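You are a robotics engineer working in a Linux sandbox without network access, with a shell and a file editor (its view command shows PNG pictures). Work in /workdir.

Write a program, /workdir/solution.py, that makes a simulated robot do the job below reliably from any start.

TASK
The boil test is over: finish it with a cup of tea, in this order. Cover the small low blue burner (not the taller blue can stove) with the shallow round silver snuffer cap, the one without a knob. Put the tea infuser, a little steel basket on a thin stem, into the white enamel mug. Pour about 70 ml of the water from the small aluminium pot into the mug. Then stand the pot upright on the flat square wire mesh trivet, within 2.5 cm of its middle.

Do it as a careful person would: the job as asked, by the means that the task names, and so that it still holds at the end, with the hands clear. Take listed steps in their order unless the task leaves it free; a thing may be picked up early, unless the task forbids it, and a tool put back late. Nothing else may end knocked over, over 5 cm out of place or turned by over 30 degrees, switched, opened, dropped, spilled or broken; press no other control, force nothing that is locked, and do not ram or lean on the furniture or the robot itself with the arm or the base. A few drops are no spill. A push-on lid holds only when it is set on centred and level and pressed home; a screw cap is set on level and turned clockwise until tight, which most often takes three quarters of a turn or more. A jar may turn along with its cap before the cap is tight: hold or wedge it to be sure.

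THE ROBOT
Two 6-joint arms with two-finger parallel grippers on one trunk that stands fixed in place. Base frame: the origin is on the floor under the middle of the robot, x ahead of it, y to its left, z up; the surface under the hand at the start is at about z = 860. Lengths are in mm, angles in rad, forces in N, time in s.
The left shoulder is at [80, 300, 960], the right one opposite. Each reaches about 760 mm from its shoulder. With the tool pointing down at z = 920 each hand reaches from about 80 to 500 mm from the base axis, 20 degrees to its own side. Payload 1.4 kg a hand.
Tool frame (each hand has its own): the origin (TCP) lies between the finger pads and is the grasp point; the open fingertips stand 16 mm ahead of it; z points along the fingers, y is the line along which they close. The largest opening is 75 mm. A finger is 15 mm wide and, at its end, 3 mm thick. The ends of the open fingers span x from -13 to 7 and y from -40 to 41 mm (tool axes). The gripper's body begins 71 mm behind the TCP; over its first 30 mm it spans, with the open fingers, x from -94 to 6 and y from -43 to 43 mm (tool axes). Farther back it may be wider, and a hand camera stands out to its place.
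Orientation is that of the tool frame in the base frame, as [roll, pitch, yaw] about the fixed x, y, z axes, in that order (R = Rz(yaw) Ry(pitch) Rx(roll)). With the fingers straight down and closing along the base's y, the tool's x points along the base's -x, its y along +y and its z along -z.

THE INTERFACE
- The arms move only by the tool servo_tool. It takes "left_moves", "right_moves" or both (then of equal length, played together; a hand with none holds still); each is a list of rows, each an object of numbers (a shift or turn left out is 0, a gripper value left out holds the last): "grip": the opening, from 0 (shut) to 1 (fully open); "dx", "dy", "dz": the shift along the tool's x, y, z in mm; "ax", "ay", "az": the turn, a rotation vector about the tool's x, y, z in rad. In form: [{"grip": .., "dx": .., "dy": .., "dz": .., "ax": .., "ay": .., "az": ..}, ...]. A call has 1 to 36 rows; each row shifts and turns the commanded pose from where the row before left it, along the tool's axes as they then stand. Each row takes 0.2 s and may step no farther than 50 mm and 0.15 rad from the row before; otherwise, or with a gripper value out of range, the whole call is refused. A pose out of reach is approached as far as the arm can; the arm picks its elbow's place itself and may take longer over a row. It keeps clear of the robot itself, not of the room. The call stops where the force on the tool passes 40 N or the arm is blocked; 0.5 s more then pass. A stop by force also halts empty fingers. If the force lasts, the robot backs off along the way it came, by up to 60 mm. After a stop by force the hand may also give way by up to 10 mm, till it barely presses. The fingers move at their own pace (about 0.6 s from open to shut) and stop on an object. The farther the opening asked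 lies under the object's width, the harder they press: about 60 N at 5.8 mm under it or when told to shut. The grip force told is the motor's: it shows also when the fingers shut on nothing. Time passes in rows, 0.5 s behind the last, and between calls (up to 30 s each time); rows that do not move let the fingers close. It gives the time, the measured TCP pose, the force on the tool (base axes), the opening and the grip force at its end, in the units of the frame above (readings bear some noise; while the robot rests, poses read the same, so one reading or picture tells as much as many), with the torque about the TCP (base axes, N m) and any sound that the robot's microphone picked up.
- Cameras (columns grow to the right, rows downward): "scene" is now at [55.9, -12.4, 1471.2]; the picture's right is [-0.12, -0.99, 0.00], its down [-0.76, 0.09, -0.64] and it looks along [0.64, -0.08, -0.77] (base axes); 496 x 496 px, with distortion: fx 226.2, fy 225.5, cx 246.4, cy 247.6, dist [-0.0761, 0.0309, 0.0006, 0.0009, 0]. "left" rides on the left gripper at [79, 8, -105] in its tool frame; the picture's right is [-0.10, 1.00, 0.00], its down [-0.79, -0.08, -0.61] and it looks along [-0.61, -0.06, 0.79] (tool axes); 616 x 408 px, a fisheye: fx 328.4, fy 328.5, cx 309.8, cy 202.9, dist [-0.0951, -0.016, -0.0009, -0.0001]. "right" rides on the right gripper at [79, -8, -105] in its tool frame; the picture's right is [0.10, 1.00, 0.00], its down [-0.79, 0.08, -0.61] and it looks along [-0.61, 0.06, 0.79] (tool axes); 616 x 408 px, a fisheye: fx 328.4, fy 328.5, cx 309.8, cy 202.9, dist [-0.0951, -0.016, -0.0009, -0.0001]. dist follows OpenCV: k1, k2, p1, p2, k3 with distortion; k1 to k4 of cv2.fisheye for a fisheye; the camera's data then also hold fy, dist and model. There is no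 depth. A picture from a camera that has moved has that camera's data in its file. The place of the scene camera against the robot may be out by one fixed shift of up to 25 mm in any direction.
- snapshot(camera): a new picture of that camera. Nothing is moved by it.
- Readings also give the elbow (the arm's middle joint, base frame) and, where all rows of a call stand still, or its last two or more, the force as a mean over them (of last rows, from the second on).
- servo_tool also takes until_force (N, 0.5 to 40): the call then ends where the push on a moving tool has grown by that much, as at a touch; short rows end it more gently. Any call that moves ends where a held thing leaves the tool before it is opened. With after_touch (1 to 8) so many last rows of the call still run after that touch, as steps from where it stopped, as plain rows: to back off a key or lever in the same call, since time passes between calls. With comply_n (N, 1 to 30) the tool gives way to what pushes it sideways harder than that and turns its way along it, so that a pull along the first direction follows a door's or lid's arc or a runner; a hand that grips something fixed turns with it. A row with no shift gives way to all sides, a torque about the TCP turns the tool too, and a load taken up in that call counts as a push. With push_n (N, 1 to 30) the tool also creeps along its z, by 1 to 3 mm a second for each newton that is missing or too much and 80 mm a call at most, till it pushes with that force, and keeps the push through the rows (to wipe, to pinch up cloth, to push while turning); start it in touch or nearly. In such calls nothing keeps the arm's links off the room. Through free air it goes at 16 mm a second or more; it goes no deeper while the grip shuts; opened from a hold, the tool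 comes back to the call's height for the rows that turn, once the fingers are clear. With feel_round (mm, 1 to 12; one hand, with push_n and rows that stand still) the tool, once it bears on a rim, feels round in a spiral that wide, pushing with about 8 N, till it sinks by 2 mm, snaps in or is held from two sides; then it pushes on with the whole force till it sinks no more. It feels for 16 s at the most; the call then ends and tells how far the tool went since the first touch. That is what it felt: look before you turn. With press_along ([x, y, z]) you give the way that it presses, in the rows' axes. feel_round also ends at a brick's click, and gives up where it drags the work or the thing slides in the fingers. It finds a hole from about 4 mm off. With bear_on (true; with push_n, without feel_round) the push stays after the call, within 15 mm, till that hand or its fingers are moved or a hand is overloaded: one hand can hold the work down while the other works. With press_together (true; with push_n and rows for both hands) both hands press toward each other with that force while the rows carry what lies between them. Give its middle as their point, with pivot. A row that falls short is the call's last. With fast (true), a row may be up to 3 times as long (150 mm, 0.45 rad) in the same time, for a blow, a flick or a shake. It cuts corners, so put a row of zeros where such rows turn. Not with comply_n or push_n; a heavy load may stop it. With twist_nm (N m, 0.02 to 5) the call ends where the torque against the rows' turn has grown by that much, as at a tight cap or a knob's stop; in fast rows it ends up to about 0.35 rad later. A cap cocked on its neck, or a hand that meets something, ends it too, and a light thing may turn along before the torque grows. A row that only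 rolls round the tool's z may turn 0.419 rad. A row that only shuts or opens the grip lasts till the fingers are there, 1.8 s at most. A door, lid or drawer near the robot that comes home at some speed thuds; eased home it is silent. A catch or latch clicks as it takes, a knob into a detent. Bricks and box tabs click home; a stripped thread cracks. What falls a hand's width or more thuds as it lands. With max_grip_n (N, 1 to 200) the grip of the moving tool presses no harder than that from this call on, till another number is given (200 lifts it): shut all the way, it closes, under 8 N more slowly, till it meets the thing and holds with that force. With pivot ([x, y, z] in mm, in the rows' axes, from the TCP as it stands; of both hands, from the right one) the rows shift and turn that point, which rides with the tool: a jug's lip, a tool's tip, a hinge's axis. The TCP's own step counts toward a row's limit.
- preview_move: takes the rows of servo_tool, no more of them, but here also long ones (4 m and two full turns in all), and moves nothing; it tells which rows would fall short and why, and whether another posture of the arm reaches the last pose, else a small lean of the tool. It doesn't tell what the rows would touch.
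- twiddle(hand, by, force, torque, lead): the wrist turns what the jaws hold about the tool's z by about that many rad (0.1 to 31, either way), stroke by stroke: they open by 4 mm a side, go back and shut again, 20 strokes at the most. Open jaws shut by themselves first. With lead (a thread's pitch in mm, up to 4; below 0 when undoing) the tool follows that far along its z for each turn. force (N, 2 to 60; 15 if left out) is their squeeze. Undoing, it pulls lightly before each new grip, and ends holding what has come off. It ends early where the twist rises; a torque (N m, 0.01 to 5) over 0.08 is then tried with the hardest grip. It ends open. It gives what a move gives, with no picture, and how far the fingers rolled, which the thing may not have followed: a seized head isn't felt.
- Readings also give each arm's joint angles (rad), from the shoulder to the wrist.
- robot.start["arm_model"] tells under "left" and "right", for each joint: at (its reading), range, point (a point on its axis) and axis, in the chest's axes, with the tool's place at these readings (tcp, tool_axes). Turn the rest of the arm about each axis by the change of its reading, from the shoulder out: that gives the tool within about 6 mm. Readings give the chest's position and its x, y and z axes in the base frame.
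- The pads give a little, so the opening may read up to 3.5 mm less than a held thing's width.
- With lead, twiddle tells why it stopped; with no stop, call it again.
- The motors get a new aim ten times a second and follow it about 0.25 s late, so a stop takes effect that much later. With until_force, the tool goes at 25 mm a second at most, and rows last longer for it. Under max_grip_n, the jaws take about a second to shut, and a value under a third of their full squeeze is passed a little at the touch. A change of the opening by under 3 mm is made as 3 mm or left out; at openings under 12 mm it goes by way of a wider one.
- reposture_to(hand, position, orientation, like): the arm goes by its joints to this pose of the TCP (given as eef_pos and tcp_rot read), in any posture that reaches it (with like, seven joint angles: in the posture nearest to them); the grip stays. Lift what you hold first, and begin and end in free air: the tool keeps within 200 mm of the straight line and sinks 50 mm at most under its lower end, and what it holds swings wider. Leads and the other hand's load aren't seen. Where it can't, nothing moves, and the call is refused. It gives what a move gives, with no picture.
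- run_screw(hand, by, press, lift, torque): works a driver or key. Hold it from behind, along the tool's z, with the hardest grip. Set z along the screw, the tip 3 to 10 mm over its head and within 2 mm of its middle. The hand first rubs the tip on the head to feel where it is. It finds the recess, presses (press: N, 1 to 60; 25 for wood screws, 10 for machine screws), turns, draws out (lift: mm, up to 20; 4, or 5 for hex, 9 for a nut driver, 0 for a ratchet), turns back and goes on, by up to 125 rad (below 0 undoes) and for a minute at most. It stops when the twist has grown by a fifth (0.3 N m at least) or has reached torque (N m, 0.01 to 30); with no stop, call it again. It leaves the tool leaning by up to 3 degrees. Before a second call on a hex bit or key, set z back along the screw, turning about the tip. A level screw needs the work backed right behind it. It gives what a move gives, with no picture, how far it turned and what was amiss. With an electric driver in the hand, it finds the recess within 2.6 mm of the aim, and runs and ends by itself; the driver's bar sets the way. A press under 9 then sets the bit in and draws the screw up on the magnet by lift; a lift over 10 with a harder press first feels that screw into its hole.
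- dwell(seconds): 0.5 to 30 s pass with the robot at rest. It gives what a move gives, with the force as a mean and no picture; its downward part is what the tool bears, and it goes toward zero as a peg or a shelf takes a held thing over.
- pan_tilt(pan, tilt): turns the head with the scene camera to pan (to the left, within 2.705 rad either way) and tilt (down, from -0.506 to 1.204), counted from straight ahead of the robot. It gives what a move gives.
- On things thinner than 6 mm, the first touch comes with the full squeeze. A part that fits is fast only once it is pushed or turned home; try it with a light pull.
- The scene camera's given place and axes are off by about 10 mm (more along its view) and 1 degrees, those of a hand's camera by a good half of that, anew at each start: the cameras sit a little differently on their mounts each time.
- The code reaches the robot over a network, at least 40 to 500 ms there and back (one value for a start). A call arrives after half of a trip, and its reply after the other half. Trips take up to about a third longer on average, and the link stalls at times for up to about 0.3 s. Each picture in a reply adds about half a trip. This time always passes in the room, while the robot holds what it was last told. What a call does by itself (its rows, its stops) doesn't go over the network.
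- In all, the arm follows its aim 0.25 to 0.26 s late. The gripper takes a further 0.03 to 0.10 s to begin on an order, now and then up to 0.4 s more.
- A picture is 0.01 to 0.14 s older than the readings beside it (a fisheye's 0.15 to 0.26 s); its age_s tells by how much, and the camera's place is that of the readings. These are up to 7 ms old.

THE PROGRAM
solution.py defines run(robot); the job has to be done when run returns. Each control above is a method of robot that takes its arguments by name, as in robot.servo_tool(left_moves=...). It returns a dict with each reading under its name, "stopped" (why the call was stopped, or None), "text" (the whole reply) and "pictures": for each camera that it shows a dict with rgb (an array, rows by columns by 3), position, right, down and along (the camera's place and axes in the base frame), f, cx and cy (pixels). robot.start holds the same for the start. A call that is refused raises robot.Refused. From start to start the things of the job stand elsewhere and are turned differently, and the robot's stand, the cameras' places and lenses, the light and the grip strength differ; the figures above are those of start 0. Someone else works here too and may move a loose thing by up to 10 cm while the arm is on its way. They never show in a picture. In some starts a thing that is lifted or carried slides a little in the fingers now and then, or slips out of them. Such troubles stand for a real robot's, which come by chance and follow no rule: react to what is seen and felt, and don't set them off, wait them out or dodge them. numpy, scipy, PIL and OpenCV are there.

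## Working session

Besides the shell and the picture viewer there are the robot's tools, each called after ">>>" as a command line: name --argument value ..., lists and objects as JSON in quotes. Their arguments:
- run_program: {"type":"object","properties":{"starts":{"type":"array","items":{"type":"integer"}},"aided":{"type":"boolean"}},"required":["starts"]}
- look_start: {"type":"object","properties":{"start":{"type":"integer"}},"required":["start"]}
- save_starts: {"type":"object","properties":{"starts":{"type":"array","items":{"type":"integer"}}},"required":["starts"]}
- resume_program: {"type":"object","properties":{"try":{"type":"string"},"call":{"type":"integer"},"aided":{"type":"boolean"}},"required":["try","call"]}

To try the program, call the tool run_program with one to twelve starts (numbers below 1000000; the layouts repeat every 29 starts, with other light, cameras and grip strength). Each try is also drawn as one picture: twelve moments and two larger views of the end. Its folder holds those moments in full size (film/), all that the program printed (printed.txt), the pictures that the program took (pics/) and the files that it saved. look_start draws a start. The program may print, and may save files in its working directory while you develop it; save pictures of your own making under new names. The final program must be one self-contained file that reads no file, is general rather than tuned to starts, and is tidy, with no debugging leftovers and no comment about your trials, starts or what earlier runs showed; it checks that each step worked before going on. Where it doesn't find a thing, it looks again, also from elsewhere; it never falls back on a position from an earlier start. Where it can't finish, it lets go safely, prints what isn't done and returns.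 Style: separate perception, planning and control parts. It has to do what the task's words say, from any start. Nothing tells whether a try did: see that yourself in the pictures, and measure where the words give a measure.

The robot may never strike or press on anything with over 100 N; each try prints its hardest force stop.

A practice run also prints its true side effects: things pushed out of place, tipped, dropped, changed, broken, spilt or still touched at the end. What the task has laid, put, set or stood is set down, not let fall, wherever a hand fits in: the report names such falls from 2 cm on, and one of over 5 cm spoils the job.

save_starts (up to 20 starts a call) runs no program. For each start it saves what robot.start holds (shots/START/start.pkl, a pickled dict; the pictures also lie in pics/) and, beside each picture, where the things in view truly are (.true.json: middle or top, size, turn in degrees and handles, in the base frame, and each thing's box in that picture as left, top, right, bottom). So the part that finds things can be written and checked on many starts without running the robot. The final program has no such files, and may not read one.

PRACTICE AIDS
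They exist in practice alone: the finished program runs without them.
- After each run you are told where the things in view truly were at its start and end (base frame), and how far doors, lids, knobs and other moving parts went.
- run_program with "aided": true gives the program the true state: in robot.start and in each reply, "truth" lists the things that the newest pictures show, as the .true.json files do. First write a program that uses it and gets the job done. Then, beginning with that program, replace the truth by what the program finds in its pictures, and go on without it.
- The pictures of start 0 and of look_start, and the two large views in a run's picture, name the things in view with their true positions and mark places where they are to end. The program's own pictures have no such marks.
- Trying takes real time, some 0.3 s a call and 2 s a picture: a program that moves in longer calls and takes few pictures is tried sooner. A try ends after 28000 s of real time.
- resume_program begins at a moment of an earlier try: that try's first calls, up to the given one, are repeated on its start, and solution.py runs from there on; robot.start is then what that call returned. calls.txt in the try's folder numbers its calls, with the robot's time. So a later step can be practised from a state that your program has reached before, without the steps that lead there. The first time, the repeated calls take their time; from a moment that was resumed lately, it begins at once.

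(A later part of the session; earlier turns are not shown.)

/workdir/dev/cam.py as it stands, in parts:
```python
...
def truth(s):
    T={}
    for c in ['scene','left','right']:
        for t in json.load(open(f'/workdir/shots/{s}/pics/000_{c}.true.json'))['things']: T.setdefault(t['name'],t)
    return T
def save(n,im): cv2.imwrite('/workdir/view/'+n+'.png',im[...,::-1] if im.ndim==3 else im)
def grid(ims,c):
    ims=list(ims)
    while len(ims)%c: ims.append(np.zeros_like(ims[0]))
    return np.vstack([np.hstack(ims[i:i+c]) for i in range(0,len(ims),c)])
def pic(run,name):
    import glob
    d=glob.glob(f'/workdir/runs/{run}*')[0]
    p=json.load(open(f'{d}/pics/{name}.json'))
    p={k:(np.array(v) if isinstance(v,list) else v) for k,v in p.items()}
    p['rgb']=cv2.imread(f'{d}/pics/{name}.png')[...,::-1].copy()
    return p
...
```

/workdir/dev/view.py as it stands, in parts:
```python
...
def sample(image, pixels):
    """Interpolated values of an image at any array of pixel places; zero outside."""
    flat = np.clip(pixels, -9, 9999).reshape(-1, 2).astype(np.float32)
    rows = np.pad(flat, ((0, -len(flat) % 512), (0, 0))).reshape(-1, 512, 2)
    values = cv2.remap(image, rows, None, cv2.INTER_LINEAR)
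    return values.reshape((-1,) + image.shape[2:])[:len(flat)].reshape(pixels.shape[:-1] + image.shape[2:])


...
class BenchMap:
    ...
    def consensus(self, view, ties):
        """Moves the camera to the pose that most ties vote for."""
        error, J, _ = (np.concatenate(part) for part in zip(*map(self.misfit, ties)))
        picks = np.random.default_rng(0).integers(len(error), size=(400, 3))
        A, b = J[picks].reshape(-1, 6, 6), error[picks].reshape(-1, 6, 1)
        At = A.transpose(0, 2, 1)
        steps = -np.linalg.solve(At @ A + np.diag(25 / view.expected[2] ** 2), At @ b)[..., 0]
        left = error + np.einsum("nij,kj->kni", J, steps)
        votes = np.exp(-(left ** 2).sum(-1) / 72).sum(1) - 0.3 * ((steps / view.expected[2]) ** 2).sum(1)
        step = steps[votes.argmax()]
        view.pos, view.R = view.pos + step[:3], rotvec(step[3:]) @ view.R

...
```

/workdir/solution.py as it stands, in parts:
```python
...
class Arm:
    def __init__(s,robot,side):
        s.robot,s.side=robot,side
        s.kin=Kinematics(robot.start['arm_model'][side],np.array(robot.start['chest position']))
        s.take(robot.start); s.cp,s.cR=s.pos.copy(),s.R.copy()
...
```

```bash
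cd /workdir/dev; mkdir -p old src; mv t?.py old/
cat > src/1_base.py <<'E'
"""Snuff the burner, put the infuser in the mug, pour 70 ml and stand the pot on the trivet.

Lengths are in mm, angles in rad and volumes in ml; places are in the base frame unless said otherwise.
"""
from dataclasses import dataclass, replace

import cv2
import numpy as np
from scipy.linalg import block_diag
from scipy.optimize import brentq, least_squares
from scipy.spatial.transform import Rotation

BENCH_Z = 860.0
SHEET_Z = BENCH_Z + 1.5
OPENING = 75.0
UP = np.array([0.0, 0.0, 1.0])
DEG = np.pi / 180


class Trouble(Exception):
    """A step can't be done."""


# ======================================================================================
# Geometry
# ======================================================================================

def unit(v):
    return v / np.linalg.norm(v, axis=-1, keepdims=True)


def turn(vector):
    return Rotation.from_rotvec(vector).as_matrix()


def turn_vector(matrix):
    return Rotation.from_matrix(matrix).as_rotvec()


def heading(angle):
    return np.stack([np.cos(angle), np.sin(angle), np.zeros(np.shape(angle))], -1)


def bearing(v):
    return np.arctan2(v[..., 1], v[..., 0])


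def wrap(angle):
    return (angle + np.pi) % (2 * np.pi) - np.pi


def apart(a, b):
    """Distance as seen from above."""
    return np.linalg.norm((a - b)[..., :2], axis=-1)


def lattice(*axes):
    return np.stack(np.meshgrid(*axes, indexing="ij"), -1).reshape(-1, len(axes))


def level_grid(xs, ys, z):
    return lattice(xs, ys, [z]).reshape(len(xs), len(ys), 3)


@dataclass(frozen=True)
class Pose:
    pos: np.ndarray
    R: np.ndarray

    def __matmul__(self, other):
        return Pose(self.pos + self.R @ other.pos, self.R @ other.R)

    def __sub__(self, other):
        """The shift and turn, in base axes, that lead from the other pose to this one."""
        return np.r_[self.pos - other.pos, turn_vector(self.R @ other.R.T)]

    def __add__(self, step):
        return Pose(self.pos + step[:3], turn(step[3:]) @ self.R)

    def shifted(self, shift):
        return Pose(self.pos + shift, self.R)

    def inverse(self):
        return Pose(-self.R.T @ self.pos, self.R.T)

    def apply(self, points):
        return np.asarray(points) @ self.R.T + self.pos


E
cat > src/2_view.py <<'E'
# ======================================================================================
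# Perception: cameras and their true poses
# ======================================================================================

def blur(image, sigma):
    return cv2.GaussianBlur(image, (0, 0), sigma)


def sample(image, pixels):
    """Interpolated values of an image at any array of pixel places; zero outside."""
    flat = np.clip(pixels, -9, 9999).reshape(-1, 2).astype(np.float32)
    rows = np.pad(flat, ((0, -len(flat) % 512), (0, 0))).reshape(-1, 512, 2)
    values = cv2.remap(image, rows, None, cv2.INTER_LINEAR).reshape((-1,) + image.shape[2:])
    return values[:len(flat)].reshape(pixels.shape[:-1] + image.shape[2:])


def flanks(line, reach):
    """The pixels to the left and to the right of each piece of a line of pixels."""
    middle = (line[..., 1:, :] + line[..., :-1, :]) / 2
    normal = reach * unit(np.diff(line, axis=-2) + 1e-9)[..., ::-1] * [-1, 1]
    return middle - normal, middle + normal


def across(image, line, reach):
    left, right = flanks(line, reach)
    return sample(image, right) - sample(image, left)


def climb(score, start, steps, rounds=5):
    """Coarse-to-fine search near a start for the parameters that score best."""
    best, steps = np.array(start, float), np.array(steps, float)
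    moves = lattice(*[[0, -1, 1]] * len(steps))
    for _ in range(rounds):
        for _ in range(12):
            values = score(best + moves * steps)
            best = best + moves[values.argmax()] * steps
            if values.argmax() == 0:
                break
        steps /= 2
    return best, values.max()


class View:
    """A picture with its lens, the pose read for its camera and the best known true pose."""

    def __init__(self, camera, picture):
        self.camera = camera
        self.rgb = picture["rgb"].astype(np.float32)
        self.focal = np.array([picture["f"], picture.get("fy", picture["f"])])
        self.centre = np.array([picture["cx"], picture["cy"]])
        self.dist = np.array(picture.get("dist", np.zeros(5)), float)
        self.fisheye = picture.get("model") == "fisheye"
        axes = np.column_stack([picture[k] for k in ("right", "down", "along")])
        self.pose = self.read = Pose(np.array(picture["position"], float), turn(turn_vector(axes)))
        self.error_basis = np.eye(6)
        self.clear = np.pad(np.ones(np.subtract(self.rgb.shape[:2], 4), np.float32), 2)
        if self.fisheye:
            rows, cols = np.indices(self.clear.shape)
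            self.clear[np.hypot(cols - self.centre[0], rows - self.centre[1]) > 0.92 * self.focal[0]] = 0

    def project(self, points):
        x, y, z = np.moveaxis((points - self.pose.pos) @ self.pose.R, -1, 0)
        k = self.dist
        if self.fisheye:
            r = np.hypot(x, y) + 1e-9
            t = np.minimum(np.arctan2(r, z), 1.4)
            gain = t * np.polyval([k[3], k[2], k[1], k[0], 1], t * t) / r
            a, b = x * gain, y * gain
        else:
            z = np.maximum(z, 1.0)
            x, y = x / z, y / z
            r2 = x * x + y * y
            gain = np.polyval([k[4], k[1], k[0], 1], r2)
            a = x * gain + 2 * k[2] * x * y + k[3] * (r2 + 2 * x * x)
            b = y * gain + k[2] * (r2 + 2 * y * y) + 2 * k[3] * x * y
        return np.stack([a, b], -1) * self.focal + self.centre

    def hide(self, *polygons):
        hidden = np.zeros(self.clear.shape, np.uint8)
        for polygon in polygons:
            cv2.fillPoly(hidden, [np.clip(polygon, -3000, 3000).astype(np.int32)], 1)
        self.clear[cv2.dilate(hidden, np.ones((7, 7), np.uint8)) > 0] = 0


FINGER_OUTLINE = np.array([
    [-54, 3, -38], [-38.5, 1.3, -22.5], [-22.5, 0.1, -6.5], [-10, -0.7, 6], [-3.5, -0.6, 12.5], [2, 0.9, 18],
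    [5.7, 1.7, 14.7], [6.3, 3, 10.7], [6.3, 5.2, -1.5], [6.3, 8, -15], [6.3, 17, -37], [6.3, 23, -50],
    [6.3, 24, -75], [-80, 3, -75]])
PALM_OUTLINE = np.array([[6, -62, -70], [-70, -45, -50], [-70, 0, -45], [-70, 45, -50], [6, 62, -70],
                         [6, 62, -130], [6, -62, -130]])


def finger_outlines(gap):
    """The fingers' outlines as the hand's camera sees them, in tool axes."""
    return [(FINGER_OUTLINE + [0, gap / 2, 0]) * [1, side, 1] for side in (-1, 1)]


def find_mount(view, tool, gap):
    """How well the fingers' outline is found, and the camera's true pose in tool axes that it gives."""
    red = blur(view.rgb[..., 0], 1.0) + 10
    knots = np.arange(1, 10.01, 0.25)
    lines = [tool.apply(np.column_stack([np.interp(knots, range(len(outline)), c) for c in outline.T]))
             for outline in finger_outlines(gap)]
    lines = np.array([lines[0], lines[1][::-1]])

    def rise(shifts, image, reach):
        return across(image, view.project(lines + (shifts @ view.pose.R.T)[:, None, None]), reach)

    sideways = np.arange(-20, 21, 1.25)
    shifts = lattice(sideways, sideways, np.arange(-20, 21, 4))
    rough = np.tanh(rise(shifts, np.log(red), 3) / 0.3).mean((1, 2))
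    shift, _ = climb(lambda s: rise(s, red, 1.2).mean((1, 2)), shifts[rough.argmax()], [0.6, 0.6, 2])
    return rough.max(), tool.inverse() @ view.pose.shifted(-view.pose.R @ shift)


class Overhead:
    """A view of the bench top redrawn as seen from straight above."""

    CELL = 1.5
    GRID = level_grid(np.arange(280, 940, CELL), np.arange(-520, 520, CELL), BENCH_Z)

    def __init__(self, view):
        self.view = view
        pixels = view.project(self.GRID)
        rgb = sample(view.rgb, pixels) + 8
        distance = np.linalg.norm(self.GRID - view.pose.pos, axis=-1)
        steep = max(view.pose.pos[2] - BENCH_Z, 1) / distance
        self.grain = (distance / view.focal[0] / np.sqrt(steep) / self.CELL).astype(np.float32)
        usable = (sample(view.clear, pixels) > 0.99) & (steep > 0.22) & (self.grain < 4)
        self.usable = usable.astype(np.float32)
        self.light = np.log(rgb.mean(-1))
        smooth = blur(rgb, 1.5)
        redness = np.log(smooth[..., 0] / smooth[..., 1])
        wood = usable & (redness > 0.12) & (redness < 0.6)
        sheet = usable & (redness <= 0.12) & (self.light > (np.median(self.light[wood]) if wood.any() else 0) + 0.1)
        self.flat, self.sheet = (wood | sheet).astype(np.float32), sheet.astype(np.float32)

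    def texture(self, sigma):
        def mean(s):
            return blur(self.light * self.usable, s) / (blur(self.usable, s) + 1e-6)
        return np.tanh((mean(sigma) - mean(6)) / 0.08) * self.usable

    def shared_detail(self, other):
        return (self.usable * other.usable / (self.grain ** 2 + other.grain ** 2 + 3)).sum()


def patch_offset(patch, window):
    """Where a patch lies from the middle of a window, and how sharply that is known; None if it isn't there."""
    score = cv2.matchTemplate(window, patch, cv2.TM_CCOEFF_NORMED)
    _, best, _, (v, u) = cv2.minMaxLoc(score)
    if best < 0.6 or min(u, v) == 0 or max(u, v) == len(score) - 1:
        return None
    s = score[u - 1:u + 2, v - 1:v + 2].astype(float)
    cross = (s[0, 2] + s[2, 0] - s[0, 0] - s[2, 2]) / 4
    curve = np.array([[2 * best - s[0, 1] - s[2, 1], cross], [cross, 2 * best - s[1, 0] - s[1, 2]]])
    if np.linalg.det(curve) < 1e-5:
        return None
    step = np.linalg.solve(curve, [(s[2, 1] - s[0, 1]) / 2, (s[1, 2] - s[1, 0]) / 2])
    return np.array([u, v]) - len(score) // 2 + np.clip(step, -1, 1), np.linalg.cholesky(curve * 12 / (1.04 - best)).T


class Ties:
    """The rays along which two views see the same bits of the bench's texture."""

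    PATCH = 14

    def __init__(self, top_a, top_b, search):
        self.a, self.b = top_a.view, top_b.view
        n, edge = self.PATCH, self.PATCH + search
        both, flat, sheet = (cv2.blur(image, (2 * n + 1,) * 2)
                             for image in (top_a.usable * top_b.usable, top_a.flat, top_a.sheet))
        good = np.pad(((both > 0.97) & (flat > 0.8))[edge:-edge, edge:-edge], edge)
        places = np.argwhere(good[::n, ::n]) * n
        self.tried, self.count = len(places), 0
        if self.tried < 8:
            return
        coarser = np.median(top_b.grain[good]) ** 2 - np.median(top_a.grain[good]) ** 2
        image_a = top_a.texture(np.sqrt(0.6 + 0.6 * max(coarser, 0)))
        image_b = top_b.texture(np.sqrt(0.6 + 0.6 * max(-coarser, 0)))
        found = []
        for i, j in places:
            hit = patch_offset(image_a[i - n:i + n + 1, j - n:j + n + 1],
                               image_b[i - edge:i + edge + 1, j - edge:j + edge + 1])
            if hit:
                found.append((Overhead.GRID[i, j], [*hit[0], 0], hit[1], min(1, 1.5 * sheet[i, j])))
        if len(found) < 8:
            return
        here, offset, sharp, on_sheet = map(np.array, zip(*found))
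        reach = here + offset * Overhead.CELL - self.b.pose.pos
        onto_bench = np.eye(3)[:2] - reach[:, :2, None] / reach[:, 2, None, None] * UP
        self.gain = sharp @ onto_bench @ self.b.pose.R * np.linalg.norm(reach, axis=1)[:, None, None] / Overhead.CELL
        self.rays = unit(here - self.a.pose.pos) @ self.a.pose.R
        self.z = BENCH_Z + (SHEET_Z - BENCH_Z) * on_sheet
        self.count = len(found)

    def misfit(self):
        """The residuals, and their derivatives by the shift and turn of either camera."""
        a, b = self.a.pose, self.b.pose
        rays = self.rays @ a.R.T
        out = rays * ((self.z - a.pos[2]) / np.minimum(rays[:, 2], -0.02))[:, None]
        back = a.pos + out - b.pos
        length = np.linalg.norm(back, axis=1)[:, None, None]
        gain = self.gain @ b.R.T / length
        error = gain @ back[:, :, None]
        gain = gain - error * back[:, None] / length ** 2
        slide = gain @ (np.eye(3) - out[:, :, None] / out[:, 2, None, None] * UP)
        by_a = np.concatenate([slide, np.cross(out[:, None], slide)], 2)
        by_b = -np.concatenate([gain, np.cross(back[:, None], gain)], 2)
        return error[..., 0], by_a, by_b


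class BenchMap:
    """Finds true camera poses from the bench's texture, and learns from them how the read poses err.

    Each camera's error is linear in a few unknowns, whose spreads are given.
    """

    UNEXPLAINED = np.diag([0.9] * 3 + [0.22 * DEG] * 3) ** 2
    TIE_WORTH = 0.1

    def __init__(self, spreads):
        self.spreads = spreads
        self.belief = {camera: (np.zeros(len(s)), np.diag(s ** 2)) for camera, s in spreads.items()}
        self.tops, self.ties = [], []

    def error(self, camera, basis):
        return basis @ self.belief[camera][0]

    def adjust(self, views, expected, covariance, all_ties, softness):
        """Moves the views' cameras to where the ties and the expected poses agree best."""
        index = {view: slice(6 * i, 6 * i + 6) for i, view in enumerate(views)}
        prior = np.linalg.inv(covariance)
        for soft in softness:
            H, g = prior.copy(), prior @ np.concatenate([v.pose - e for v, e in zip(views, expected)])
            for ties in all_ties:
                error, by_a, by_b = ties.misfit()
                weight = self.TIE_WORTH ** 0.5 / (1 + (error ** 2).sum(1) / soft ** 2)
                parts = [(index[view], (J * weight[:, None, None]).reshape(-1, 6))
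                         for view, J in ((ties.a, by_a), (ties.b, by_b)) if view in index]
                for rows, J in parts:
                    g[rows] += J.T @ (error * weight[:, None]).ravel()
                    for cols, K in parts:
                        H[rows, cols] += J.T @ K
            for view, step in zip(views, -np.linalg.solve(H, g).reshape(-1, 6)):
                view.pose += step

    @staticmethod
    def consensus(all_ties, covariance):
        """The step of the camera that most ties vote for."""
        error, J, _ = (np.concatenate(part) for part in zip(*(ties.misfit() for ties in all_ties)))
        prior = np.linalg.inv(covariance)
        picks = np.random.default_rng(0).integers(len(error), size=(600, 3))
        A, b = J[picks].reshape(-1, 6, 6), error[picks].reshape(-1, 6, 1)
        At = A.transpose(0, 2, 1)
        steps = -np.linalg.solve(At @ A + 16 * prior, At @ b)[..., 0]
        left = error + np.einsum("nij,kj->kni", J, steps)
        votes = np.exp(-(left ** 2).sum(-1) / 72).sum(1) - 0.3 * (steps @ prior * steps).sum(1)
        return steps[votes.argmax()]

    def expect(self, view):
        """Sets the view's pose by what is known of its camera's error, and gives that pose's covariance."""
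        view.pose = view.read + self.error(view.camera, view.error_basis)
        return view.error_basis @ self.belief[view.camera][1] @ view.error_basis.T + self.UNEXPLAINED

    def locate(self, view):
        """Corrects the view's pose by the bench's texture and learns from it; tells whether that worked."""
        covariance = self.expect(view)
        expected = view.pose
        stages = [(34, 3, [10, 8, 6, 4, 3]), (9, 3, [10, 7, 5, 3, 3]), (3, 5, [2.5] * 5)]
        unsure = np.diag(covariance)[3:].max() > (0.8 * DEG) ** 2
        for search, partners, softness in stages[0 if unsure else 1:]:
            top = Overhead(view)
            tried = [Ties(top, other, search) for other in sorted(self.tops, key=top.shared_detail)[-partners:]]
            found = [ties for ties in tried if ties.count]
            if not found:
                break
            if search > 10:
                view.pose += self.consensus(found, covariance)
            self.adjust([view], [expected], 4 * covariance, found, softness)
        agreeing = sum((np.linalg.norm(ties.misfit()[0], axis=1) < 2.5).sum() for ties in found)
        off = view.pose - expected
        view.info = (agreeing, sum(t.tried for t in tried), (off / [1, 1, 1, DEG, DEG, DEG]).round(1), round(off @ np.linalg.solve(covariance, off)))  #DEV
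        if agreeing < max(60, 0.2 * sum(ties.tried for ties in tried)) or off @ np.linalg.solve(covariance, off) > 150:
            view.pose = expected
            return False
        self.add(view, found)
        return True

    def add(self, view, ties=()):
        self.ties += ties
        views = sorted([top.view for top in self.tops] + [view], key=lambda v: v.camera)
        groups = {v.camera: [w for w in views if w.camera == v.camera] for v in views}
        bases = {camera: np.vstack([v.error_basis for v in group]) for camera, group in groups.items()}
        blocks = {camera: (B * self.spreads[camera] ** 2) @ B.T + np.kron(np.eye(len(B) // 6), self.UNEXPLAINED)
                  for camera, B in bases.items()}
        self.adjust(views, [v.read for v in views], block_diag(*blocks.values()), self.ties, [4, 3, 2.5, 2.5])
        for camera, B in bases.items():
            prior = np.diag(self.spreads[camera] ** 2)
            gain = prior @ B.T @ np.linalg.inv(blocks[camera])
            self.belief[camera] = gain @ np.concatenate([v.pose - v.read for v in groups[camera]]), prior - gain @ B @ prior
        self.tops.append(Overhead(view))


E
python3 - <<'E'
s=open('src/2_view.py').read()
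s=s.replace("        self.view = view\n        pixels","        self.view, self.pose = view, view.pose\n        pixels")
s=s.replace("- self.b.pose.pos\n","- top_b.pose.pos\n").replace("onto_bench @ self.b.pose.R","onto_bench @ top_b.pose.R").replace("unit(here - self.a.pose.pos) @ self.a.pose.R","unit(here - top_a.pose.pos) @ top_a.pose.R")
s=s.replace("        self.tops.append(Overhead(view))","        self.tops = [Overhead(top.view) if top.outdated() else top for top in self.tops] + [Overhead(view)]")
s=s.replace("    def shared_detail(","    def outdated(self):\n        return np.abs((self.view.pose - self.pose) * [1, 1, 1, 300, 300, 300]).max() > 0.7\n\n    def shared_detail(")
open('src/2_view.py','w').write(s)
E
cat > src/4_kin.py <<'E'
# ======================================================================================
# Planning: the arm
# ======================================================================================

TOOL_DOWN = np.diag([-1.0, 1.0, -1.0])


def tool_axes(yaw, lean, roll=0.0):
    """Fingers down, then leaned toward the heading yaw; without roll they close along a level line."""
    return turn(UP * yaw) @ turn([0, -lean, 0]) @ TOOL_DOWN @ turn(UP * roll)


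class Kinematics:
    """One arm: a turret, three parallel joints and a two-joint wrist."""

    JOINTS = [0, 1, 3, 4, 5, 6]
    LINK_WEIGHTS = np.array([0, 14, 10, 4.5, 4, 7])
    # Joint offsets, sag per N m, backlash, turn of the camera's mount, shift of the arm's foot.
    ERROR_SPREADS = np.r_[DEG * np.array([2, 1.2, 2, 2, 2, 2, 0.15, 0.3, 0.6, 1] + [0.12] * 6 + [0.5] * 3), 1, 1, 2]

    def __init__(self, model, chest):
        self.at, self.range, self.axis = (np.array(model[k])[self.JOINTS] for k in ("at", "range", "axis"))
        self.point = p = np.array(model["point"])[self.JOINTS] + chest
        self.tool = Pose(np.array(model["tcp"]) + chest, turn(turn_vector(np.transpose(model["tool_axes"]))))
        wrist = p[4] + self.axis[4] * np.dot(p[5] - p[4], self.axis[4])
        self.wrist = self.tool.inverse().apply(wrist)
        self.base = np.array([p[0][0], p[0][1], p[1][2]])
        self.offset, self.upper, self.fore, self.link = np.linalg.norm(np.diff([self.base, *p[1:4], wrist], axis=0), axis=1)
        self.kink = self.at[2] - np.arccos(unit(p[2] - p[1]) @ unit(p[3] - p[2]))
        self.sign = np.sign(self.axis[0][2])

    def chain(self, q):
        """The joints' points and axes, and the tool's pose."""
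        points, axes = np.vstack([self.point, self.tool.pos]), np.vstack([self.axis, self.tool.R.T])
        for i in range(6):
            T = turn(axes[i] * (q[i] - self.at[i]))
            points[i + 1:] = (points[i + 1:] - points[i]) @ T.T + points[i]
            axes[i + 1:] = axes[i + 1:] @ T.T
        return points[:6], axes[:6], Pose(points[6], axes[6:].T)

    def forward(self, q):
        return self.chain(q)[2]

    def inverse(self, tool):
        """The joint angles for a pose, and how much reach is then left."""
        w = tool.apply(self.wrist) - self.base
        yaw = bearing(w)
        M = turn(-yaw * UP) @ tool.R @ TOOL_DOWN
        pitch, side, roll = np.arctan2(M[0, 2], M[2, 2]), -np.arcsin(M[1, 2]), np.arctan2(M[1, 0], M[1, 1])
        out = np.hypot(w[0], w[1]) - self.offset + self.link * np.sin(pitch)
        up = w[2] + self.link * np.cos(pitch)
        span = np.hypot(out, up)
        bend = np.arccos(np.clip((span ** 2 - self.upper ** 2 - self.fore ** 2) / (2 * self.upper * self.fore), -1, 1))
        shoulder = np.arctan2(out, up) - np.arctan2(self.fore * np.sin(bend), self.upper + self.fore * np.cos(bend))
        elbow, s = bend + self.kink, self.sign
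        q = np.array([s * yaw, shoulder, elbow, np.pi + pitch - shoulder - elbow, np.pi / 2 - s * side, -s * roll])
        return q, self.upper + self.fore - span

    def error_basis(self, q, slack, point):
        """How each unknown of the arm's error shifts and turns a point of the hand."""
        points, axes, tool = self.chain(q)
        middles = (points + np.vstack([points[1:], tool.pos])) / 2
        moments = [np.cross(middles[i:] - points[i], -UP).T @ self.LINK_WEIGHTS[i:] @ axes[i] / 1000 for i in range(6)]
        joints = np.vstack([np.cross(axes, point - points).T, axes.T])
        mount = np.vstack([np.cross(tool.R.T, point - tool.pos).T, tool.R])
        return np.hstack([joints, (joints * moments)[:, 1:5], joints * slack, mount, np.eye(6)[:, :3]])


class ArmModel:
    """An arm's kinematics together with what the bench map knows of its errors."""

    SPARE_REACH = 5.0

    def __init__(self, side, kinematics, bench):
        self.side, self.kin, self.bench = side, kinematics, bench
        self.mount = None

    def error(self, q, point, slack=0.0):
        return self.bench.error(self.side, self.kin.error_basis(q, slack, point))

    def as_read(self, tool, slack=0.0):
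        """What the arm reads when its tool truly has this pose."""
        read = tool
        for _ in range(2):
            read = tool + -self.error(self.kin.inverse(read)[0], read.pos, slack)
        return read

    def reaches(self, tool):
        if self.kin.inverse(tool)[1] < -25:
            return False
        q, spare = self.kin.inverse(self.as_read(tool))
        low, high = self.kin.range.T
        return spare > self.SPARE_REACH and bool(np.all((q > low + 0.04) & (q < high - 0.04)))

    def outward(self, place):
        return bearing(place - self.kin.base)

    def easy_pose(self, place, lean=0.0, swing=0.0, roll=0.0):
        """A pose at this place that leans no more than asked for, or than it must."""
        for needed in np.arange(lean, 80 * DEG, 2 * DEG):
            tool = Pose(np.asarray(place, float), tool_axes(self.outward(place) + swing, needed, roll))
            if self.reaches(tool):
                return tool
        return None


E
cat > src/6_arm.py <<'E'
# ======================================================================================
# Control: one arm
# ======================================================================================

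class Arm:
    """Moves one hand to true poses and takes its pictures."""

    BACKLASH = 0.12 * DEG

    def __init__(self, robot, model):
        self.robot, self.model, self.side, self.kin = robot, model, model.side, model.kin
        self.q, self.slack = self.kin.at, np.zeros(6)
        self.note(robot.start)
        self.command = self.read

    def note(self, reply):
        def reading(name):
            return np.array(reply[f"{self.side}_{name}"], float)

        self.read = Pose(reading("eef_pos"), Rotation.from_euler("xyz", reading("tcp_rot")).as_matrix())
        self.gap, self.force, self.stopped = float(reading("finger_gap")), reading("force"), reply["stopped"]
        q = self.kin.inverse(self.read)[0]
        self.q, self.slack = q, np.clip(self.slack + (q - self.q) / self.BACKLASH, -1, 1)
        self.reply = reply  #DEV

    @property
    def pose(self):
        return self.read + self.model.error(self.q, self.read.pos, self.slack)

    def play(self, commands, grip=None, **options):
        """Sends a list of commanded poses; tells whether all were played."""
        for first in range(0, len(commands), 36):
            rows = []
            for command in commands[first:first + 36]:
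                step = self.command.inverse() @ command
                rows.append(dict(zip(("dx", "dy", "dz", "ax", "ay", "az"), map(float, [*step.pos, *turn_vector(step.R)]))))
                self.command = command
            if grip is not None:
                rows[0]["grip"] = float(np.clip(grip / OPENING, 0, 1))
            self.note(self.robot.servo_tool(**{f"{self.side}_moves": rows}, **options))
            if self.stopped:
                print("  STOP", self.side, self.stopped, self.pose.pos.round(1))  #DEV
                self.command = self.read
                return False
        return True

    def follow(self, poses, speed=150.0, by_joints=False, **options):
        """Moves through true poses, in straight lines or by the joints; speed is in mm/s."""
        commands, last = [], self.command
        for pose in poses:
            goal = self.model.as_read(pose, self.slack)
            way = goal - last
            rows = int(max(np.linalg.norm(way[:3]), 300 * np.linalg.norm(way[3:])) / (0.2 * speed)) + 1
            if by_joints:
                start, end = self.kin.inverse(last)[0], self.kin.inverse(goal)[0]
                commands += [self.kin.forward(q) for q in np.linspace(start, end, int(1.2 * rows) + 2)[1:-1]] + [goal]
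            else:
                commands += [last + way * part for part in np.arange(1, rows + 1) / rows]
            last = goal
        return self.play(commands, **options)

    def settle(self, pose, within=1.2, tries=4):
        """Works off the joints' lag until the tool truly has this pose."""
        for _ in range(tries):
            off = pose - self.pose
            if np.linalg.norm(off[:3]) < within and np.linalg.norm(off[3:]) < within * 0.5 * DEG:
                return True
            q = self.kin.inverse(self.command + np.clip(off, -LAG_LIMIT, LAG_LIMIT))[0]
            self.play([self.command + np.clip(off, -LAG_LIMIT, LAG_LIMIT)])
        return np.linalg.norm((pose - self.pose)[:3]) < 2 * within

    def grip(self, gap, force=None):
        self.play([self.command] * 2, grip=gap, **({"max_grip_n": force} if force else {}))

    def picture(self):
        return View(self.side, self.robot.snapshot(camera=self.side)["pictures"][self.side])

    def look(self):
        """A view with the fingers masked and the pose that the arm's model gives."""
        view = self.picture()
        view.pose = view.read = self.read @ self.model.mount
        view.hide(*(view.project(self.read.apply(shape)) for shape in [PALM_OUTLINE, *finger_outlines(self.gap)]))
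        view.error_basis = self.kin.error_basis(self.q, self.slack, view.read.pos)
        self.model.bench.expect(view)
        DEV.view(view, self)  #DEV
        return view


LAG_LIMIT = np.array([8, 8, 8, 0.04, 0.04, 0.04])


E
cat > src/devtools.py <<'E'
import pickle, sys, time, os
np.set_printoptions(precision=2, suppress=True, linewidth=200)
class Dev:
    def __init__(s): s.views=[]; s.truth={}; s.tag=''; s.calls=0; s.t=0
    def wrap(s, robot):
        class W:
            def __getattr__(w, k):
                f=getattr(robot,k)
                if k in('start','Refused'): return f
                def call(**a):
                    r=f(**a); s.calls+=1; s.t=r.get('t',s.t)
                    for t in r.get('truth') or []: s.truth[t['name']]=t
                    for l in r['text'].split('\n'):
                        if 'sound' in l.lower() or 'heard' in l.lower(): print('  SOUND',l)
                    return r
                return call
        for t in robot.start.get('truth') or []: s.truth[t['name']]=t
        return W()
    N=dict(cap='silver snuffer cap',burner='small blue burner',infuser='steel tea infuser',mug='enamel mug',pot='aluminium pot',trivet='square mesh trivet')
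    def at(s,n):
        t=s.truth[s.N[n]]; return np.array([*t['centre'][:2],t['foot_top_z'][0]],float)
    def say(s,n):
        t=s.truth.get(s.N[n]); return t and f"{n} {t['centre']} yaw {t['yaw']} tilt {t['tilt']} z {t['foot_top_z']}"
    def view(s, v, arm=None):
        v.tag=s.tag; v.truth={k:s.truth.get(n) for k,n in s.N.items()}; v.call=s.calls; v.t=s.t
        v.clear0=v.clear>0
        if arm: v.gap=arm.gap; v.mount=arm.model.mount
        s.views.append(v)
    def dump(s):
        P=lambda p:(p.pos,p.R)
        out=[{k:(P(x) if isinstance(x,Pose) else x) for k,x in vars(v).items() if k in('camera','focal','centre','dist','fisheye','pose','read','error_basis','tag','truth','call','t','gap','mount')}|dict(rgb=cv2.imencode('.png',v.rgb.astype(np.uint8))[1],clear=np.packbits(v.clear0)) for v in s.views]
        pickle.dump(out,open('views.pkl','wb'))
    def run(s, main, robot):
        out=sys.stdout
        with open('log.txt','w') as f:
            sys.stdout=f
            try: main(s.wrap(robot))
            except BaseException:
                import traceback; traceback.print_exc(file=f); print('CRASH',traceback.format_exc()[-600:],file=out)
            finally: sys.stdout=out; s.dump()
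DEV=Dev()
E
cat > exp_setup.py <<'E'
def setup(robot):
    chest=np.array(robot.start['chest position'])
    bench=BenchMap(dict(scene=np.r_[[14.]*3,[.7*DEG]*3],left=Kinematics.ERROR_SPREADS,right=Kinematics.ERROR_SPREADS))
    arms=[Arm(robot,ArmModel(s,Kinematics(robot.start['arm_model'][s],chest),bench)) for s in('left','right')]
    for a,s in zip(arms,(1,-1)):
        a.s=s
        a.follow([a.model.easy_pose(a.pose.pos+h*UP) for h in (40,90,140)])
        a.follow([a.model.easy_pose(np.array([400,320*s,1030]))],by_joints=True)
        fit,a.model.mount=find_mount(a.picture(),a.read,a.gap);print(fit,a.model.mount.pos)
        a.park=a.model.easy_pose(np.array([300,430*s,1060]),.15)
        a.follow([a.park],by_joints=True)
    v=View('scene',robot.snapshot(camera='scene')['pictures']['scene']);DEV.view(v);bench.add(v)
    for a in arms:
        for x,y,z,lean,swing,roll in [(400,170,1080,8,0,0),(440,20,1030,15,20,-20),(590,130,1080,30,-15,15),(480,250,1140,35,-20,0),(560,60,1020,35,10,10)]:
            a.follow([a.model.easy_pose(np.array([x,y*a.s,z]),lean*DEG,swing*DEG*a.s,roll*DEG*a.s)],by_joints=True)
            a.play([a.command])
            v=a.look();t=time.time();print(a.side,bench.locate(v),v.info,round(time.time()-t,1))
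        a.follow([a.park],by_joints=True)
    for a in arms: print(bench.belief[a.side][0]/np.r_[[DEG]*19,1,1,1])
    return bench,*arms
def scene(robot,bench):
    v=View('scene',robot.snapshot(camera='scene')['pictures']['scene']);bench.expect(v);DEV.view(v);return v
def run(robot): DEV.run(main,robot)
E
cat src/1_base.py src/devtools.py src/2_view.py src/4_kin.py src/6_arm.py exp_setup.py - > ../solution.py <<'E'
def main(robot):
    bench,L,R=setup(robot)
    def st(a,m): print(DEV.calls,m,a.pose.pos,'cmd-read',(a.command-a.read)[:3],'F',a.force,'gap',a.gap,a.reply[a.side+'_grip_force'])
    DEV.tag='camtouch'
    p=L.model.easy_pose(np.array([560,260,960]),68*DEG,-.3)
    L.follow([p.shifted(80*UP)],by_joints=True);L.follow([p])
    for z in range(926,895,-3):
        L.follow([p.shifted((z-960)*UP)]);print(z,'cam',(L.pose@L.model.mount).pos,L.pose.pos,L.force)
    L.follow([p.shifted(80*UP)])
    cap,bur,pot,mug=[DEV.at(n) for n in('cap','burner','pot','mug')]
    DEV.tag='pot'
    ax=tool_axes(R.model.outward(pot)-.35,46*DEG)
    g=Pose(pot+[0,0,46],ax);g=g.shifted(-3*ax[:,2]);print(R.model.reaches(g))
    for d,l in((130,20),(60,30)):
        q=R.model.easy_pose(g.pos+[-50,0,d+20],l*DEG);R.follow([q],by_joints=True);R.play([R.command]);v=R.look();print(bench.locate(v),v.info)
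    pre=g.shifted(-45*ax[:,2]);R.follow([pre]);R.settle(pre);st(R,'pre');v=R.look();print(bench.locate(v),v.info)
    R.follow([g],60);R.settle(g);st(R,'at');R.look();print(DEV.say('pot'))
    R.grip(0);st(R,'shut');R.look();print(DEV.say('pot'))
    held=R.pose.inverse()@Pose(DEV.at('pot')*[1,1,0]+[0,0,861.5],np.eye(3))
    R.follow([g.shifted([-5,0,20]),g.shifted([-80,-30,100])],60);st(R,'lift');R.look();print(DEV.say('pot'),(R.pose@held).apply([0,0,29.5]))
    pickle.dump(dict(belief=bench.belief,mount={a.side:(a.model.mount.pos,a.model.mount.R) for a in(L,R)},cmd={a.side:(a.command.pos,a.command.R) for a in(L,R)},held=(held.pos,held.R),model=robot.start['arm_model']),open('state.pkl','wb'))
    DEV.tag='pour'
    yaw=R.model.outward(mug); beta=-55*DEG
    way=heading(yaw+beta); R0=turn(UP*(yaw-bearing(ax[:,2])))
    def at(tilt,h):
        Rp=turn(np.cross(UP,way)*tilt)@R0
        lip=mug-way*22+UP*(80+h)
        return Pose(lip-Rp@R0.T@(way*33+UP*58.5),Rp)@held.inverse()
    o=L.model.easy_pose(np.array([390,-130,1080]),45*DEG,.15);L.follow([o],by_joints=True);L.play([L.command]);v=L.look();print(bench.locate(v),v.info)
    R.follow([at(0,70)],80)
    for tilt in (0,20,30,35,40,45,50,55,60):
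        p=at(tilt*DEG,np.interp(tilt,[0,30,45,60],[70,52,36,26]));R.follow([p],40);R.settle(p,2,1);st(R,tilt);R.look();L.look();print('   ',R.model.reaches(p),DEV.say('pot'),(R.pose@held).apply([0,0,29.5]),np.arccos((R.pose@held).R[2,2])/DEG)
    scene(robot,bench)
    R.follow([at(45*DEG,40),at(20*DEG,65),at(0,70)],80);R.look();L.look();print(DEV.truth['enamel mug'],DEV.truth['aluminium pot'])
    L.follow([L.park],by_joints=True)
    tri=DEV.at('trivet');DEV.tag='set'
    p=Pose(tri+[0,0,2],turn(UP*(R.model.outward(tri)-bearing(ax[:,2]))))@held.inverse()
    R.follow([p.shifted(90*UP),p.shifted(20*UP)],80);R.settle(p.shifted(20*UP));R.look()
    for h in (8,4,0,-3,-6): R.follow([p.shifted(h*UP)],30);st(R,h)
    R.look();print(DEV.say('pot'),p.pos);R.grip(75);R.follow([p.shifted(-50*p.R[:,2])],60);R.look()
    DEV.tag='after'
    for P in (tri+[-20,-10,130],mug+[-20,0,150]):
        R.follow([R.model.easy_pose(P)],by_joints=True);R.play([R.command]);v=R.look();print(bench.locate(v),v.info)
E
```

```text
(no output)
```

>>> run_program --starts '[0]' --aided true

```text
start 0: the program ran to its end; ended at 176 s after 141 calls; force stops 0; side effects: none; picture: runs/006_start0/film.png
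truly, at the start (base frame, mm): silver snuffer cap middle [626.0, 78.0, 871.0], turned 127.0 degrees; small blue burner middle [604.0, -21.0, 873.0], turned -23.0 degrees; steel tea infuser middle [535.0, 124.0, 912.0], turned 135.0 degrees; enamel mug middle [514.0, -343.0, 900.0], turned -36.0 degrees; aluminium pot middle [655.0, -151.0, 891.0], turned -160.0 degrees; mesh trivet top top [495.0, -70.0, 862.0], turned -90.0 degrees; lighter trigger middle [617.0, 390.0, 881.0], slid to -0.0 (shut 0.0, open 3.0); green long lighter middle [619.0, 363.0, 870.0], turned -86.0 degrees; square mesh trivet middle [495.0, -70.0, 861.0], turned -90.0 degrees; aluminium pot lid middle [745.0, 305.0, 870.0], turned -90.0 degrees; grey stopwatch middle [735.0, 400.0, 868.0], turned -102.0 degrees; scale power button middle [669.0, -282.0, 876.0], slid to -0.0 (shut 0.0, open 2.0); scale tare button middle [693.0, -365.0, 876.0], slid to -0.0 (shut 0.0, open 2.0); small measuring cup middle [795.0, 205.0, 880.0], turned -70.0 degrees; notebook middle [735.0, 535.0, 866.0], turned -86.0 degrees; pen middle [815.0, 400.0, 865.0], turned -82.0 degrees
truly, at the end (base frame, mm): silver snuffer cap middle [626.0, 78.0, 871.0], turned 127.0 degrees; small blue burner middle [604.0, -21.0, 873.0], turned -23.0 degrees; steel tea infuser middle [535.0, 124.0, 912.0], turned 135.0 degrees; enamel mug middle [514.0, -343.0, 900.0], turned -36.0 degrees; aluminium pot middle [497.0, -75.0, 891.0], turned -127.0 degrees; mesh trivet top top [495.0, -70.0, 862.0], turned -90.0 degrees; scale power button middle [669.0, -282.0, 876.0], slid to -0.0 (shut 0.0, open 2.0); scale tare button middle [693.0, -365.0, 876.0], slid to -0.0 (shut 0.0, open 2.0); black digital scale middle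 [736.0, -307.0, 869.0], turned -74.0 degrees; white bottle cap middle [740.0, -445.0, 867.0], turned -90.0 degrees; square mesh trivet middle [495.0, -70.0, 861.0], turned -90.0 degrees; green long lighter middle [619.0, 363.0, 870.0], turned -86.0 degrees; teaspoon middle [605.0, -600.0, 867.0], turned -87.0 degrees; aluminium heat sheet middle [694.0, -71.0, 861.0], turned -90.0 degrees; dark weighing dish middle [853.0, -281.0, 875.0], turned -90.0 degrees; clear water bottle middle [852.0, -171.0, 958.0], turned -90.0 degrees
truly, parts that move: lighter trigger slides from 0 (shut) to 3 (open) mm: -0 at the start, -0 to -0 on the way, -0 at the end; scale power button slides from 0 (shut) to 2 (open) mm: -0 at the start, -0 to -0 on the way, -0 at the end; scale tare button slides from 0 (shut) to 2 (open) mm: -0 at the start, -0 to -0 on the way, -0 at the end; stopwatch start button slides from 0 (shut) to 2 (open) mm: -0 at the start, -0 to -0 on the way, -0 at the end; stopwatch reset button slides from 0 (shut) to 2 (open) mm: -0 at the start, -0 to -0 on the way, -0 at the end; thermometer power button slides from 0 (shut) to 2 (open) mm: -0 at the start, -0 to -0 on the way, -0 at the end
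```

```bash
cd /workdir; cat runs/006*/log.txt | sed 's/np.int64//; s/array//'
```

```text
0.9501438 [  79.02    5.4  -103.93]
0.98193485 [  79.94   -6.05 -107.78]
left True ((505), 674, ([ 15.5, -10. ,   7.7,   0.3,   2.3,   5. ]), 33) 1.0
left True ((713), 1032, ([-2.6, -0.2, -0.2,  0.3,  0. ,  0. ]), 3) 1.2
left True ((630), 1137, ([-1.6, -4.1, -2. , -0.5,  0.2, -0.2]), 7) 1.3
left True ((1360), 2075, ([-0.1,  0.4, -0.9, -0.2,  0.1,  0.2]), 1) 1.6
left True ((1153), 1879, ([-2.2,  0.9, -1.3,  0. , -0.1, -0. ]), 7) 1.7
right True ((1101), 2194, ([ -5. , -10.4,   3.9,  -0.1,   1.7,   1.6]), 3) 2.6
right True ((1465), 2388, ([-1.7,  1.6, -2.7, -0.4,  0.5,  0. ]), 3) 2.0
right True ((905), 1772, ([ 0.4,  2.3, -2.5,  0.3,  0. ,  0.3]), 3) 1.9
right True ((1228), 2480, ([ 0.7, -1.1,  0.1, -0. ,  0.1,  0.1]), 1) 1.6
right True ((981), 1850, ([ 0.1,  0.3, -0.2,  0.1, -0.1,  0. ]), 0) 1.5
[-0.74  0.49 -0.72  3.03  0.9   3.76  0.04 -0.02  0.31 -0.07 -0.1  -0.02  0.   -0.02  0.02 -0.02 -0.16 -0.3  -0.28  0.11  0.44  0.98]
[-0.09 -0.35 -0.17  1.73 -1.19 -1.56  0.06  0.03  0.01  0.04 -0.07 -0.02 -0.02 -0.02  0.01 -0.02  0.08 -0.2  -0.03 -0.04 -0.47  0.45]
926 cam [447.49 312.58 895.72] [562.54 261.64 930.99] [ 1.4 -0.7  3.2]
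923 cam [446.   312.77 892.49] [561.44 262.31 927.18] [ 0.3 -0.3  2.7]
920 cam [446.72 312.65 889.55] [562.   261.83 924.24] [-0.7  0.8  2. ]
917 cam [445.82 312.64 886.73] [561.08 261.78 921.43] [ 0.3 -0.2  2. ]
914 cam [446.03 312.56 884.39] [561.42 261.98 919.08] [-0.1  0.2  2.1]
911 cam [445.72 312.51 881.45] [560.94 261.57 916.16] [0.1 0.9 1.7]
908 cam [445.31 312.58 878.32] [560.62 261.85 913.02] [ 0.6 -0.1  3. ]
905 cam [445.77 312.47 875.9 ] [560.97 261.47 910.6 ] [-0.3 -0.6  2.2]
902 cam [446.53 312.5  874.16] [561.65 261.52 909.14] [-1.9 -0.8  4.2]
899 cam [446.46 312.64 874.04] [561.67 261.87 909.03] [-0.5  0.   6.6]
896 cam [446.6  312.47 873.57] [561.71 261.64 908.81] [-1.5  0.6  9.5]
True
True ((810), 1696, ([-0.1,  1.2,  0.4,  0. , -0. , -0.1]), 1)
True ((870), 1701, ([ 0.6,  0.3,  0.4, -0. , -0.1, -0.2]), 1)
66 pre [ 621.49 -147.05  943.72] cmd-read [0.3  1.9  8.43] F [6.4 2.3 0.8] gap 75.1 0.1
True ((221), 461, ([ 2.1,  0.3, -0.5,  0.1,  0.2, -0. ]), 4)
70 at [ 653.67 -150.02  910.14] cmd-read [ 1.45 -1.27 -5.38] F [-7.7 -2.5 -2. ] gap 75.1 0.2
pot [655.0, -151.0, 891.0] yaw -160.0 tilt 0 z [862.0, 920.0]
72 shut [ 654.05 -150.02  910.67] cmd-read [ 0.95 -1.07 -6.08] F [-7.4 -2.2  0.1] gap 61.4 60.1
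pot [654.0, -156.0, 891.0] yaw -161.0 tilt 0 z [862.0, 920.0]
74 lift [ 571.91 -180.64  997.4 ] cmd-read [ 1.07 -0.03 12.59] F [10.3  3.7  1.1] gap 61.4 59.8
pot [570.0, -186.0, 975.0] yaw -161.0 tilt 2 z [944.0, 1006.0] [ 571.23 -186.69  977.76]
True ((695), 1240, ([ 0.4,  0.3, -0.9,  0.2, -0.2, -0.1]), 2)
81 0 [ 485.25 -289.34  997.61] cmd-read [ 4.16 -0.25 10.89] F [ 4.8  2.1 -0.7] gap 61.4 60.1
    True pot [484.0, -295.0, 975.0] yaw -160.0 tilt 1 z [945.0, 1005.0] [ 484.98 -295.28  977.93] 0.8723086838527887
85 20 [ 487.75 -289.41 1002.42] cmd-read [4.01 2.98 5.39] F [-4.   1.4 -3.5] gap 61.4 60.0
    True pot [483.0, -290.0, 981.0] yaw -160.0 tilt 20 z [939.0, 1024.0] [ 484.21 -289.31  982.16] 20.015969651863188
89 30 [ 487.84 -290.73 1002.71] cmd-read [2.58 3.23 4.6 ] F [-8.   4.5 -5.1] gap 61.4 60.3
    True pot [482.0, -287.0, 983.0] yaw -159.0 tilt 30 z [936.0, 1031.0] [ 482.55 -287.47  983.11] 30.306906595607618
93 35 [ 486.88 -291.22 1000.32] cmd-read [4.27 3.08 4.78] F [-4.9  1.1 -3.4] gap 61.4 59.6
    True pot [480.0, -287.0, 982.0] yaw -159.0 tilt 35 z [932.0, 1031.0] [ 480.82 -286.59  981.23] 34.9698138809123
97 40 [ 488.99 -291.98  999.83] cmd-read [1.82 2.13 3.48] F [ 4.1 -1.5  0.7] gap 61.4 60.1
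    True pot [482.0, -287.0, 982.0] yaw -158.0 tilt 40 z [931.0, 1033.0] [ 482.14 -285.93  981.41] 39.964051487324745
101 45 [ 490.56 -294.14  997.34] cmd-read [0.93 2.71 2.77] F [2.7 0.3 0. ] gap 61.4 59.8
    True pot [483.0, -287.0, 981.0] yaw -158.0 tilt 45 z [929.0, 1033.0] [ 482.94 -286.75  979.73] 44.88048075243103
105 50 [ 489.5  -294.93  995.37] cmd-read [2.31 2.08 4.6 ] F [-3.5  1.1 -3. ] gap 61.4 59.5
    True pot [481.0, -287.0, 981.0] yaw -157.0 tilt 50 z [928.0, 1033.0] [ 481.03 -286.16  978.81] 50.29949891860865
109 55 [ 490.18 -296.87  995.19] cmd-read [3.33 1.58 2.92] F [-4.3  3.2 -3.8] gap 61.4 59.5
    True pot [482.0, -288.0, 982.0] yaw -156.0 tilt 55 z [929.0, 1035.0] [ 481.12 -286.84  979.69] 55.22655263135679
113 60 [ 493.08 -299.02  994.58] cmd-read [0.72 1.69 1.55] F [ 5.4 -1.6  1.7] gap 61.4 59.7
    True pot [485.0, -290.0, 982.0] yaw -156.0 tilt 59 z [929.0, 1035.0] [ 483.44 -288.    980.15] 59.66560199783691
{'name': 'enamel mug', 'centre': [514.0, -343.0, 900.0], 'size': [118.0, 86.0, 80.0], 'yaw': -36.0, 'tilt': 0, 'foot_top_z': [860.0, 940.0], 'handles': [[560.0, -376.0, 911.0]]} {'name': 'aluminium pot', 'centre': [482.0, -297.0, 970.0], 'size': [68.0, 78.0, 59.0], 'yaw': -161.0, 'tilt': 2, 'foot_top_z': [939.0, 1001.0]}
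127 8 [488.93 -66.19 920.57] cmd-read [ 2.69  1.53 -0.96] F [-1.8 -1.6  0.7] gap 61.4 59.1
128 4 [489.03 -66.42 917.34] cmd-read [ 2.62  1.46 -2.06] F [ 0.  -0.5  1. ] gap 61.4 58.9
129 0 [489.25 -66.36 913.99] cmd-read [ 2.44  1.4  -2.73] F [-1.6 -1.3  1.6] gap 61.4 58.5
130 -3 [490.6  -65.66 914.13] cmd-read [ 1.14  0.66 -5.9 ] F [0.  0.4 1.6] gap 61.4 58.9
131 -6 [492.28 -65.13 913.86] cmd-read [-0.68  0.47 -8.68] F [-6.3 -3.5  2.1] gap 61.4 58.7
pot [497.0, -75.0, 891.0] yaw -127.0 tilt 1 z [861.0, 922.0] [491.71 -65.01 911.17]
True ((1350), 1812, ([-0.4,  0.4,  0.4, -0.2, -0.1,  0.1]), 1)
True ((625), 1700, ([ 0.7,  0.6,  1.2,  0. , -0.2, -0. ]), 2)
```

```bash
cd /workdir/dev; cat > lib.py <<'E'
import glob,os,sys,json,pickle,time
os.environ['OMP_NUM_THREADS']='1';os.environ['OPENBLAS_NUM_THREADS']='1'
for _f in ['/workdir/dev/src/1_base.py','/workdir/dev/src/devtools.py']+sorted(glob.glob('/workdir/dev/src/[2-9]*.py')):
    exec(compile(open(_f).read(),_f,'exec'))
from cam import save,grid,start,truth
def views(run,pick=None):
    out=[]
    for i,d in enumerate(pickle.load(open(sorted(glob.glob(f'/workdir/runs/{run}'))[0]+'/views.pkl','rb'))):
        if pick and not pick(i,d): continue
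        v=View.__new__(View);v.__dict__.update(d);v.i=i
        v.rgb=cv2.imdecode(d['rgb'],1).astype(np.float32);v.clear=np.unpackbits(d['clear']).reshape(v.rgb.shape[:2]).astype(np.float32)
        for k in('pose','read','mount'):
            if k in d:setattr(v,k,Pose(*d[k]))
        out.append(v)
    return out
def show(v,s=1):
    im=v.rgb.astype(np.uint8)
    im=im[::-1,::-1] if v.fisheye else cv2.resize(im[140:340,100:400],(616,408),interpolation=cv2.INTER_CUBIC)
    im=cv2.resize(im,None,fx=s,fy=s,interpolation=cv2.INTER_AREA)
    cv2.putText(im,f'{v.i} {v.tag}',(4,14),0,.5,(0,255,0));return im
def crop(v,P,mm,size=300,lines=(),label=None,gamma=1):
    u=v.project(np.asarray(P,float));half=mm*v.focal[0]/np.linalg.norm(P-v.pose.pos);sg=-1 if v.fisheye else 1
    t=np.linspace(-half,half,size)*sg;g=(np.stack(np.meshgrid(t,t),-1)+u).astype(np.float32)
    im=cv2.remap((255*(v.rgb/255)**gamma).astype(np.uint8),g,None,cv2.INTER_CUBIC)
    for l in lines:
        for p in ((v.project(np.asarray(l,float)).reshape(-1,2)-u)*sg/half+1)*(size-1)/2: cv2.circle(im,(int(p[0]*8),int(p[1]*8)),7,(0,255,0),-1,cv2.LINE_AA,3)
    cv2.putText(im,label or f'{getattr(v,"i","")}',(4,14),0,.45,(255,255,0));return im
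E
python3 -c "
from lib import *
V=views('006*');P=[v for v in V if v.tag=='pour']
print([(v.i,v.camera[0],v.tag) for v in V if v.tag!='pour'])
L=[v for v in P if v.camera=='left'];R=[v for v in P if v.camera=='right']
save('a',np.vstack([grid([show(v,.75)[:,:450] for v in [V[13],V[14],V[15],V[16],R[0],R[3],R[6],R[8]]],4),grid([crop(v,np.array([495,-315,960]),95) for v in L[1:]]+[crop(V[-2],np.array([497,-70,900]),55),crop(V[-1],np.array([514,-338,920]),65)],6)]))"
```

```text
[(0, 's', ''), (1, 'l', ''), (2, 'l', ''), (3, 'l', ''), (4, 'l', ''), (5, 'l', ''), (6, 'r', ''), (7, 'r', ''), (8, 'r', ''), (9, 'r', ''), (10, 'r', ''), (11, 'r', 'pot'), (12, 'r', 'pot'), (13, 'r', 'pot'), (14, 'r', 'pot'), (15, 'r', 'pot'), (16, 'r', 'pot'), (39, 'r', 'set'), (40, 'r', 'set'), (41, 'r', 'set'), (42, 'r', 'after'), (43, 'r', 'after')]
```

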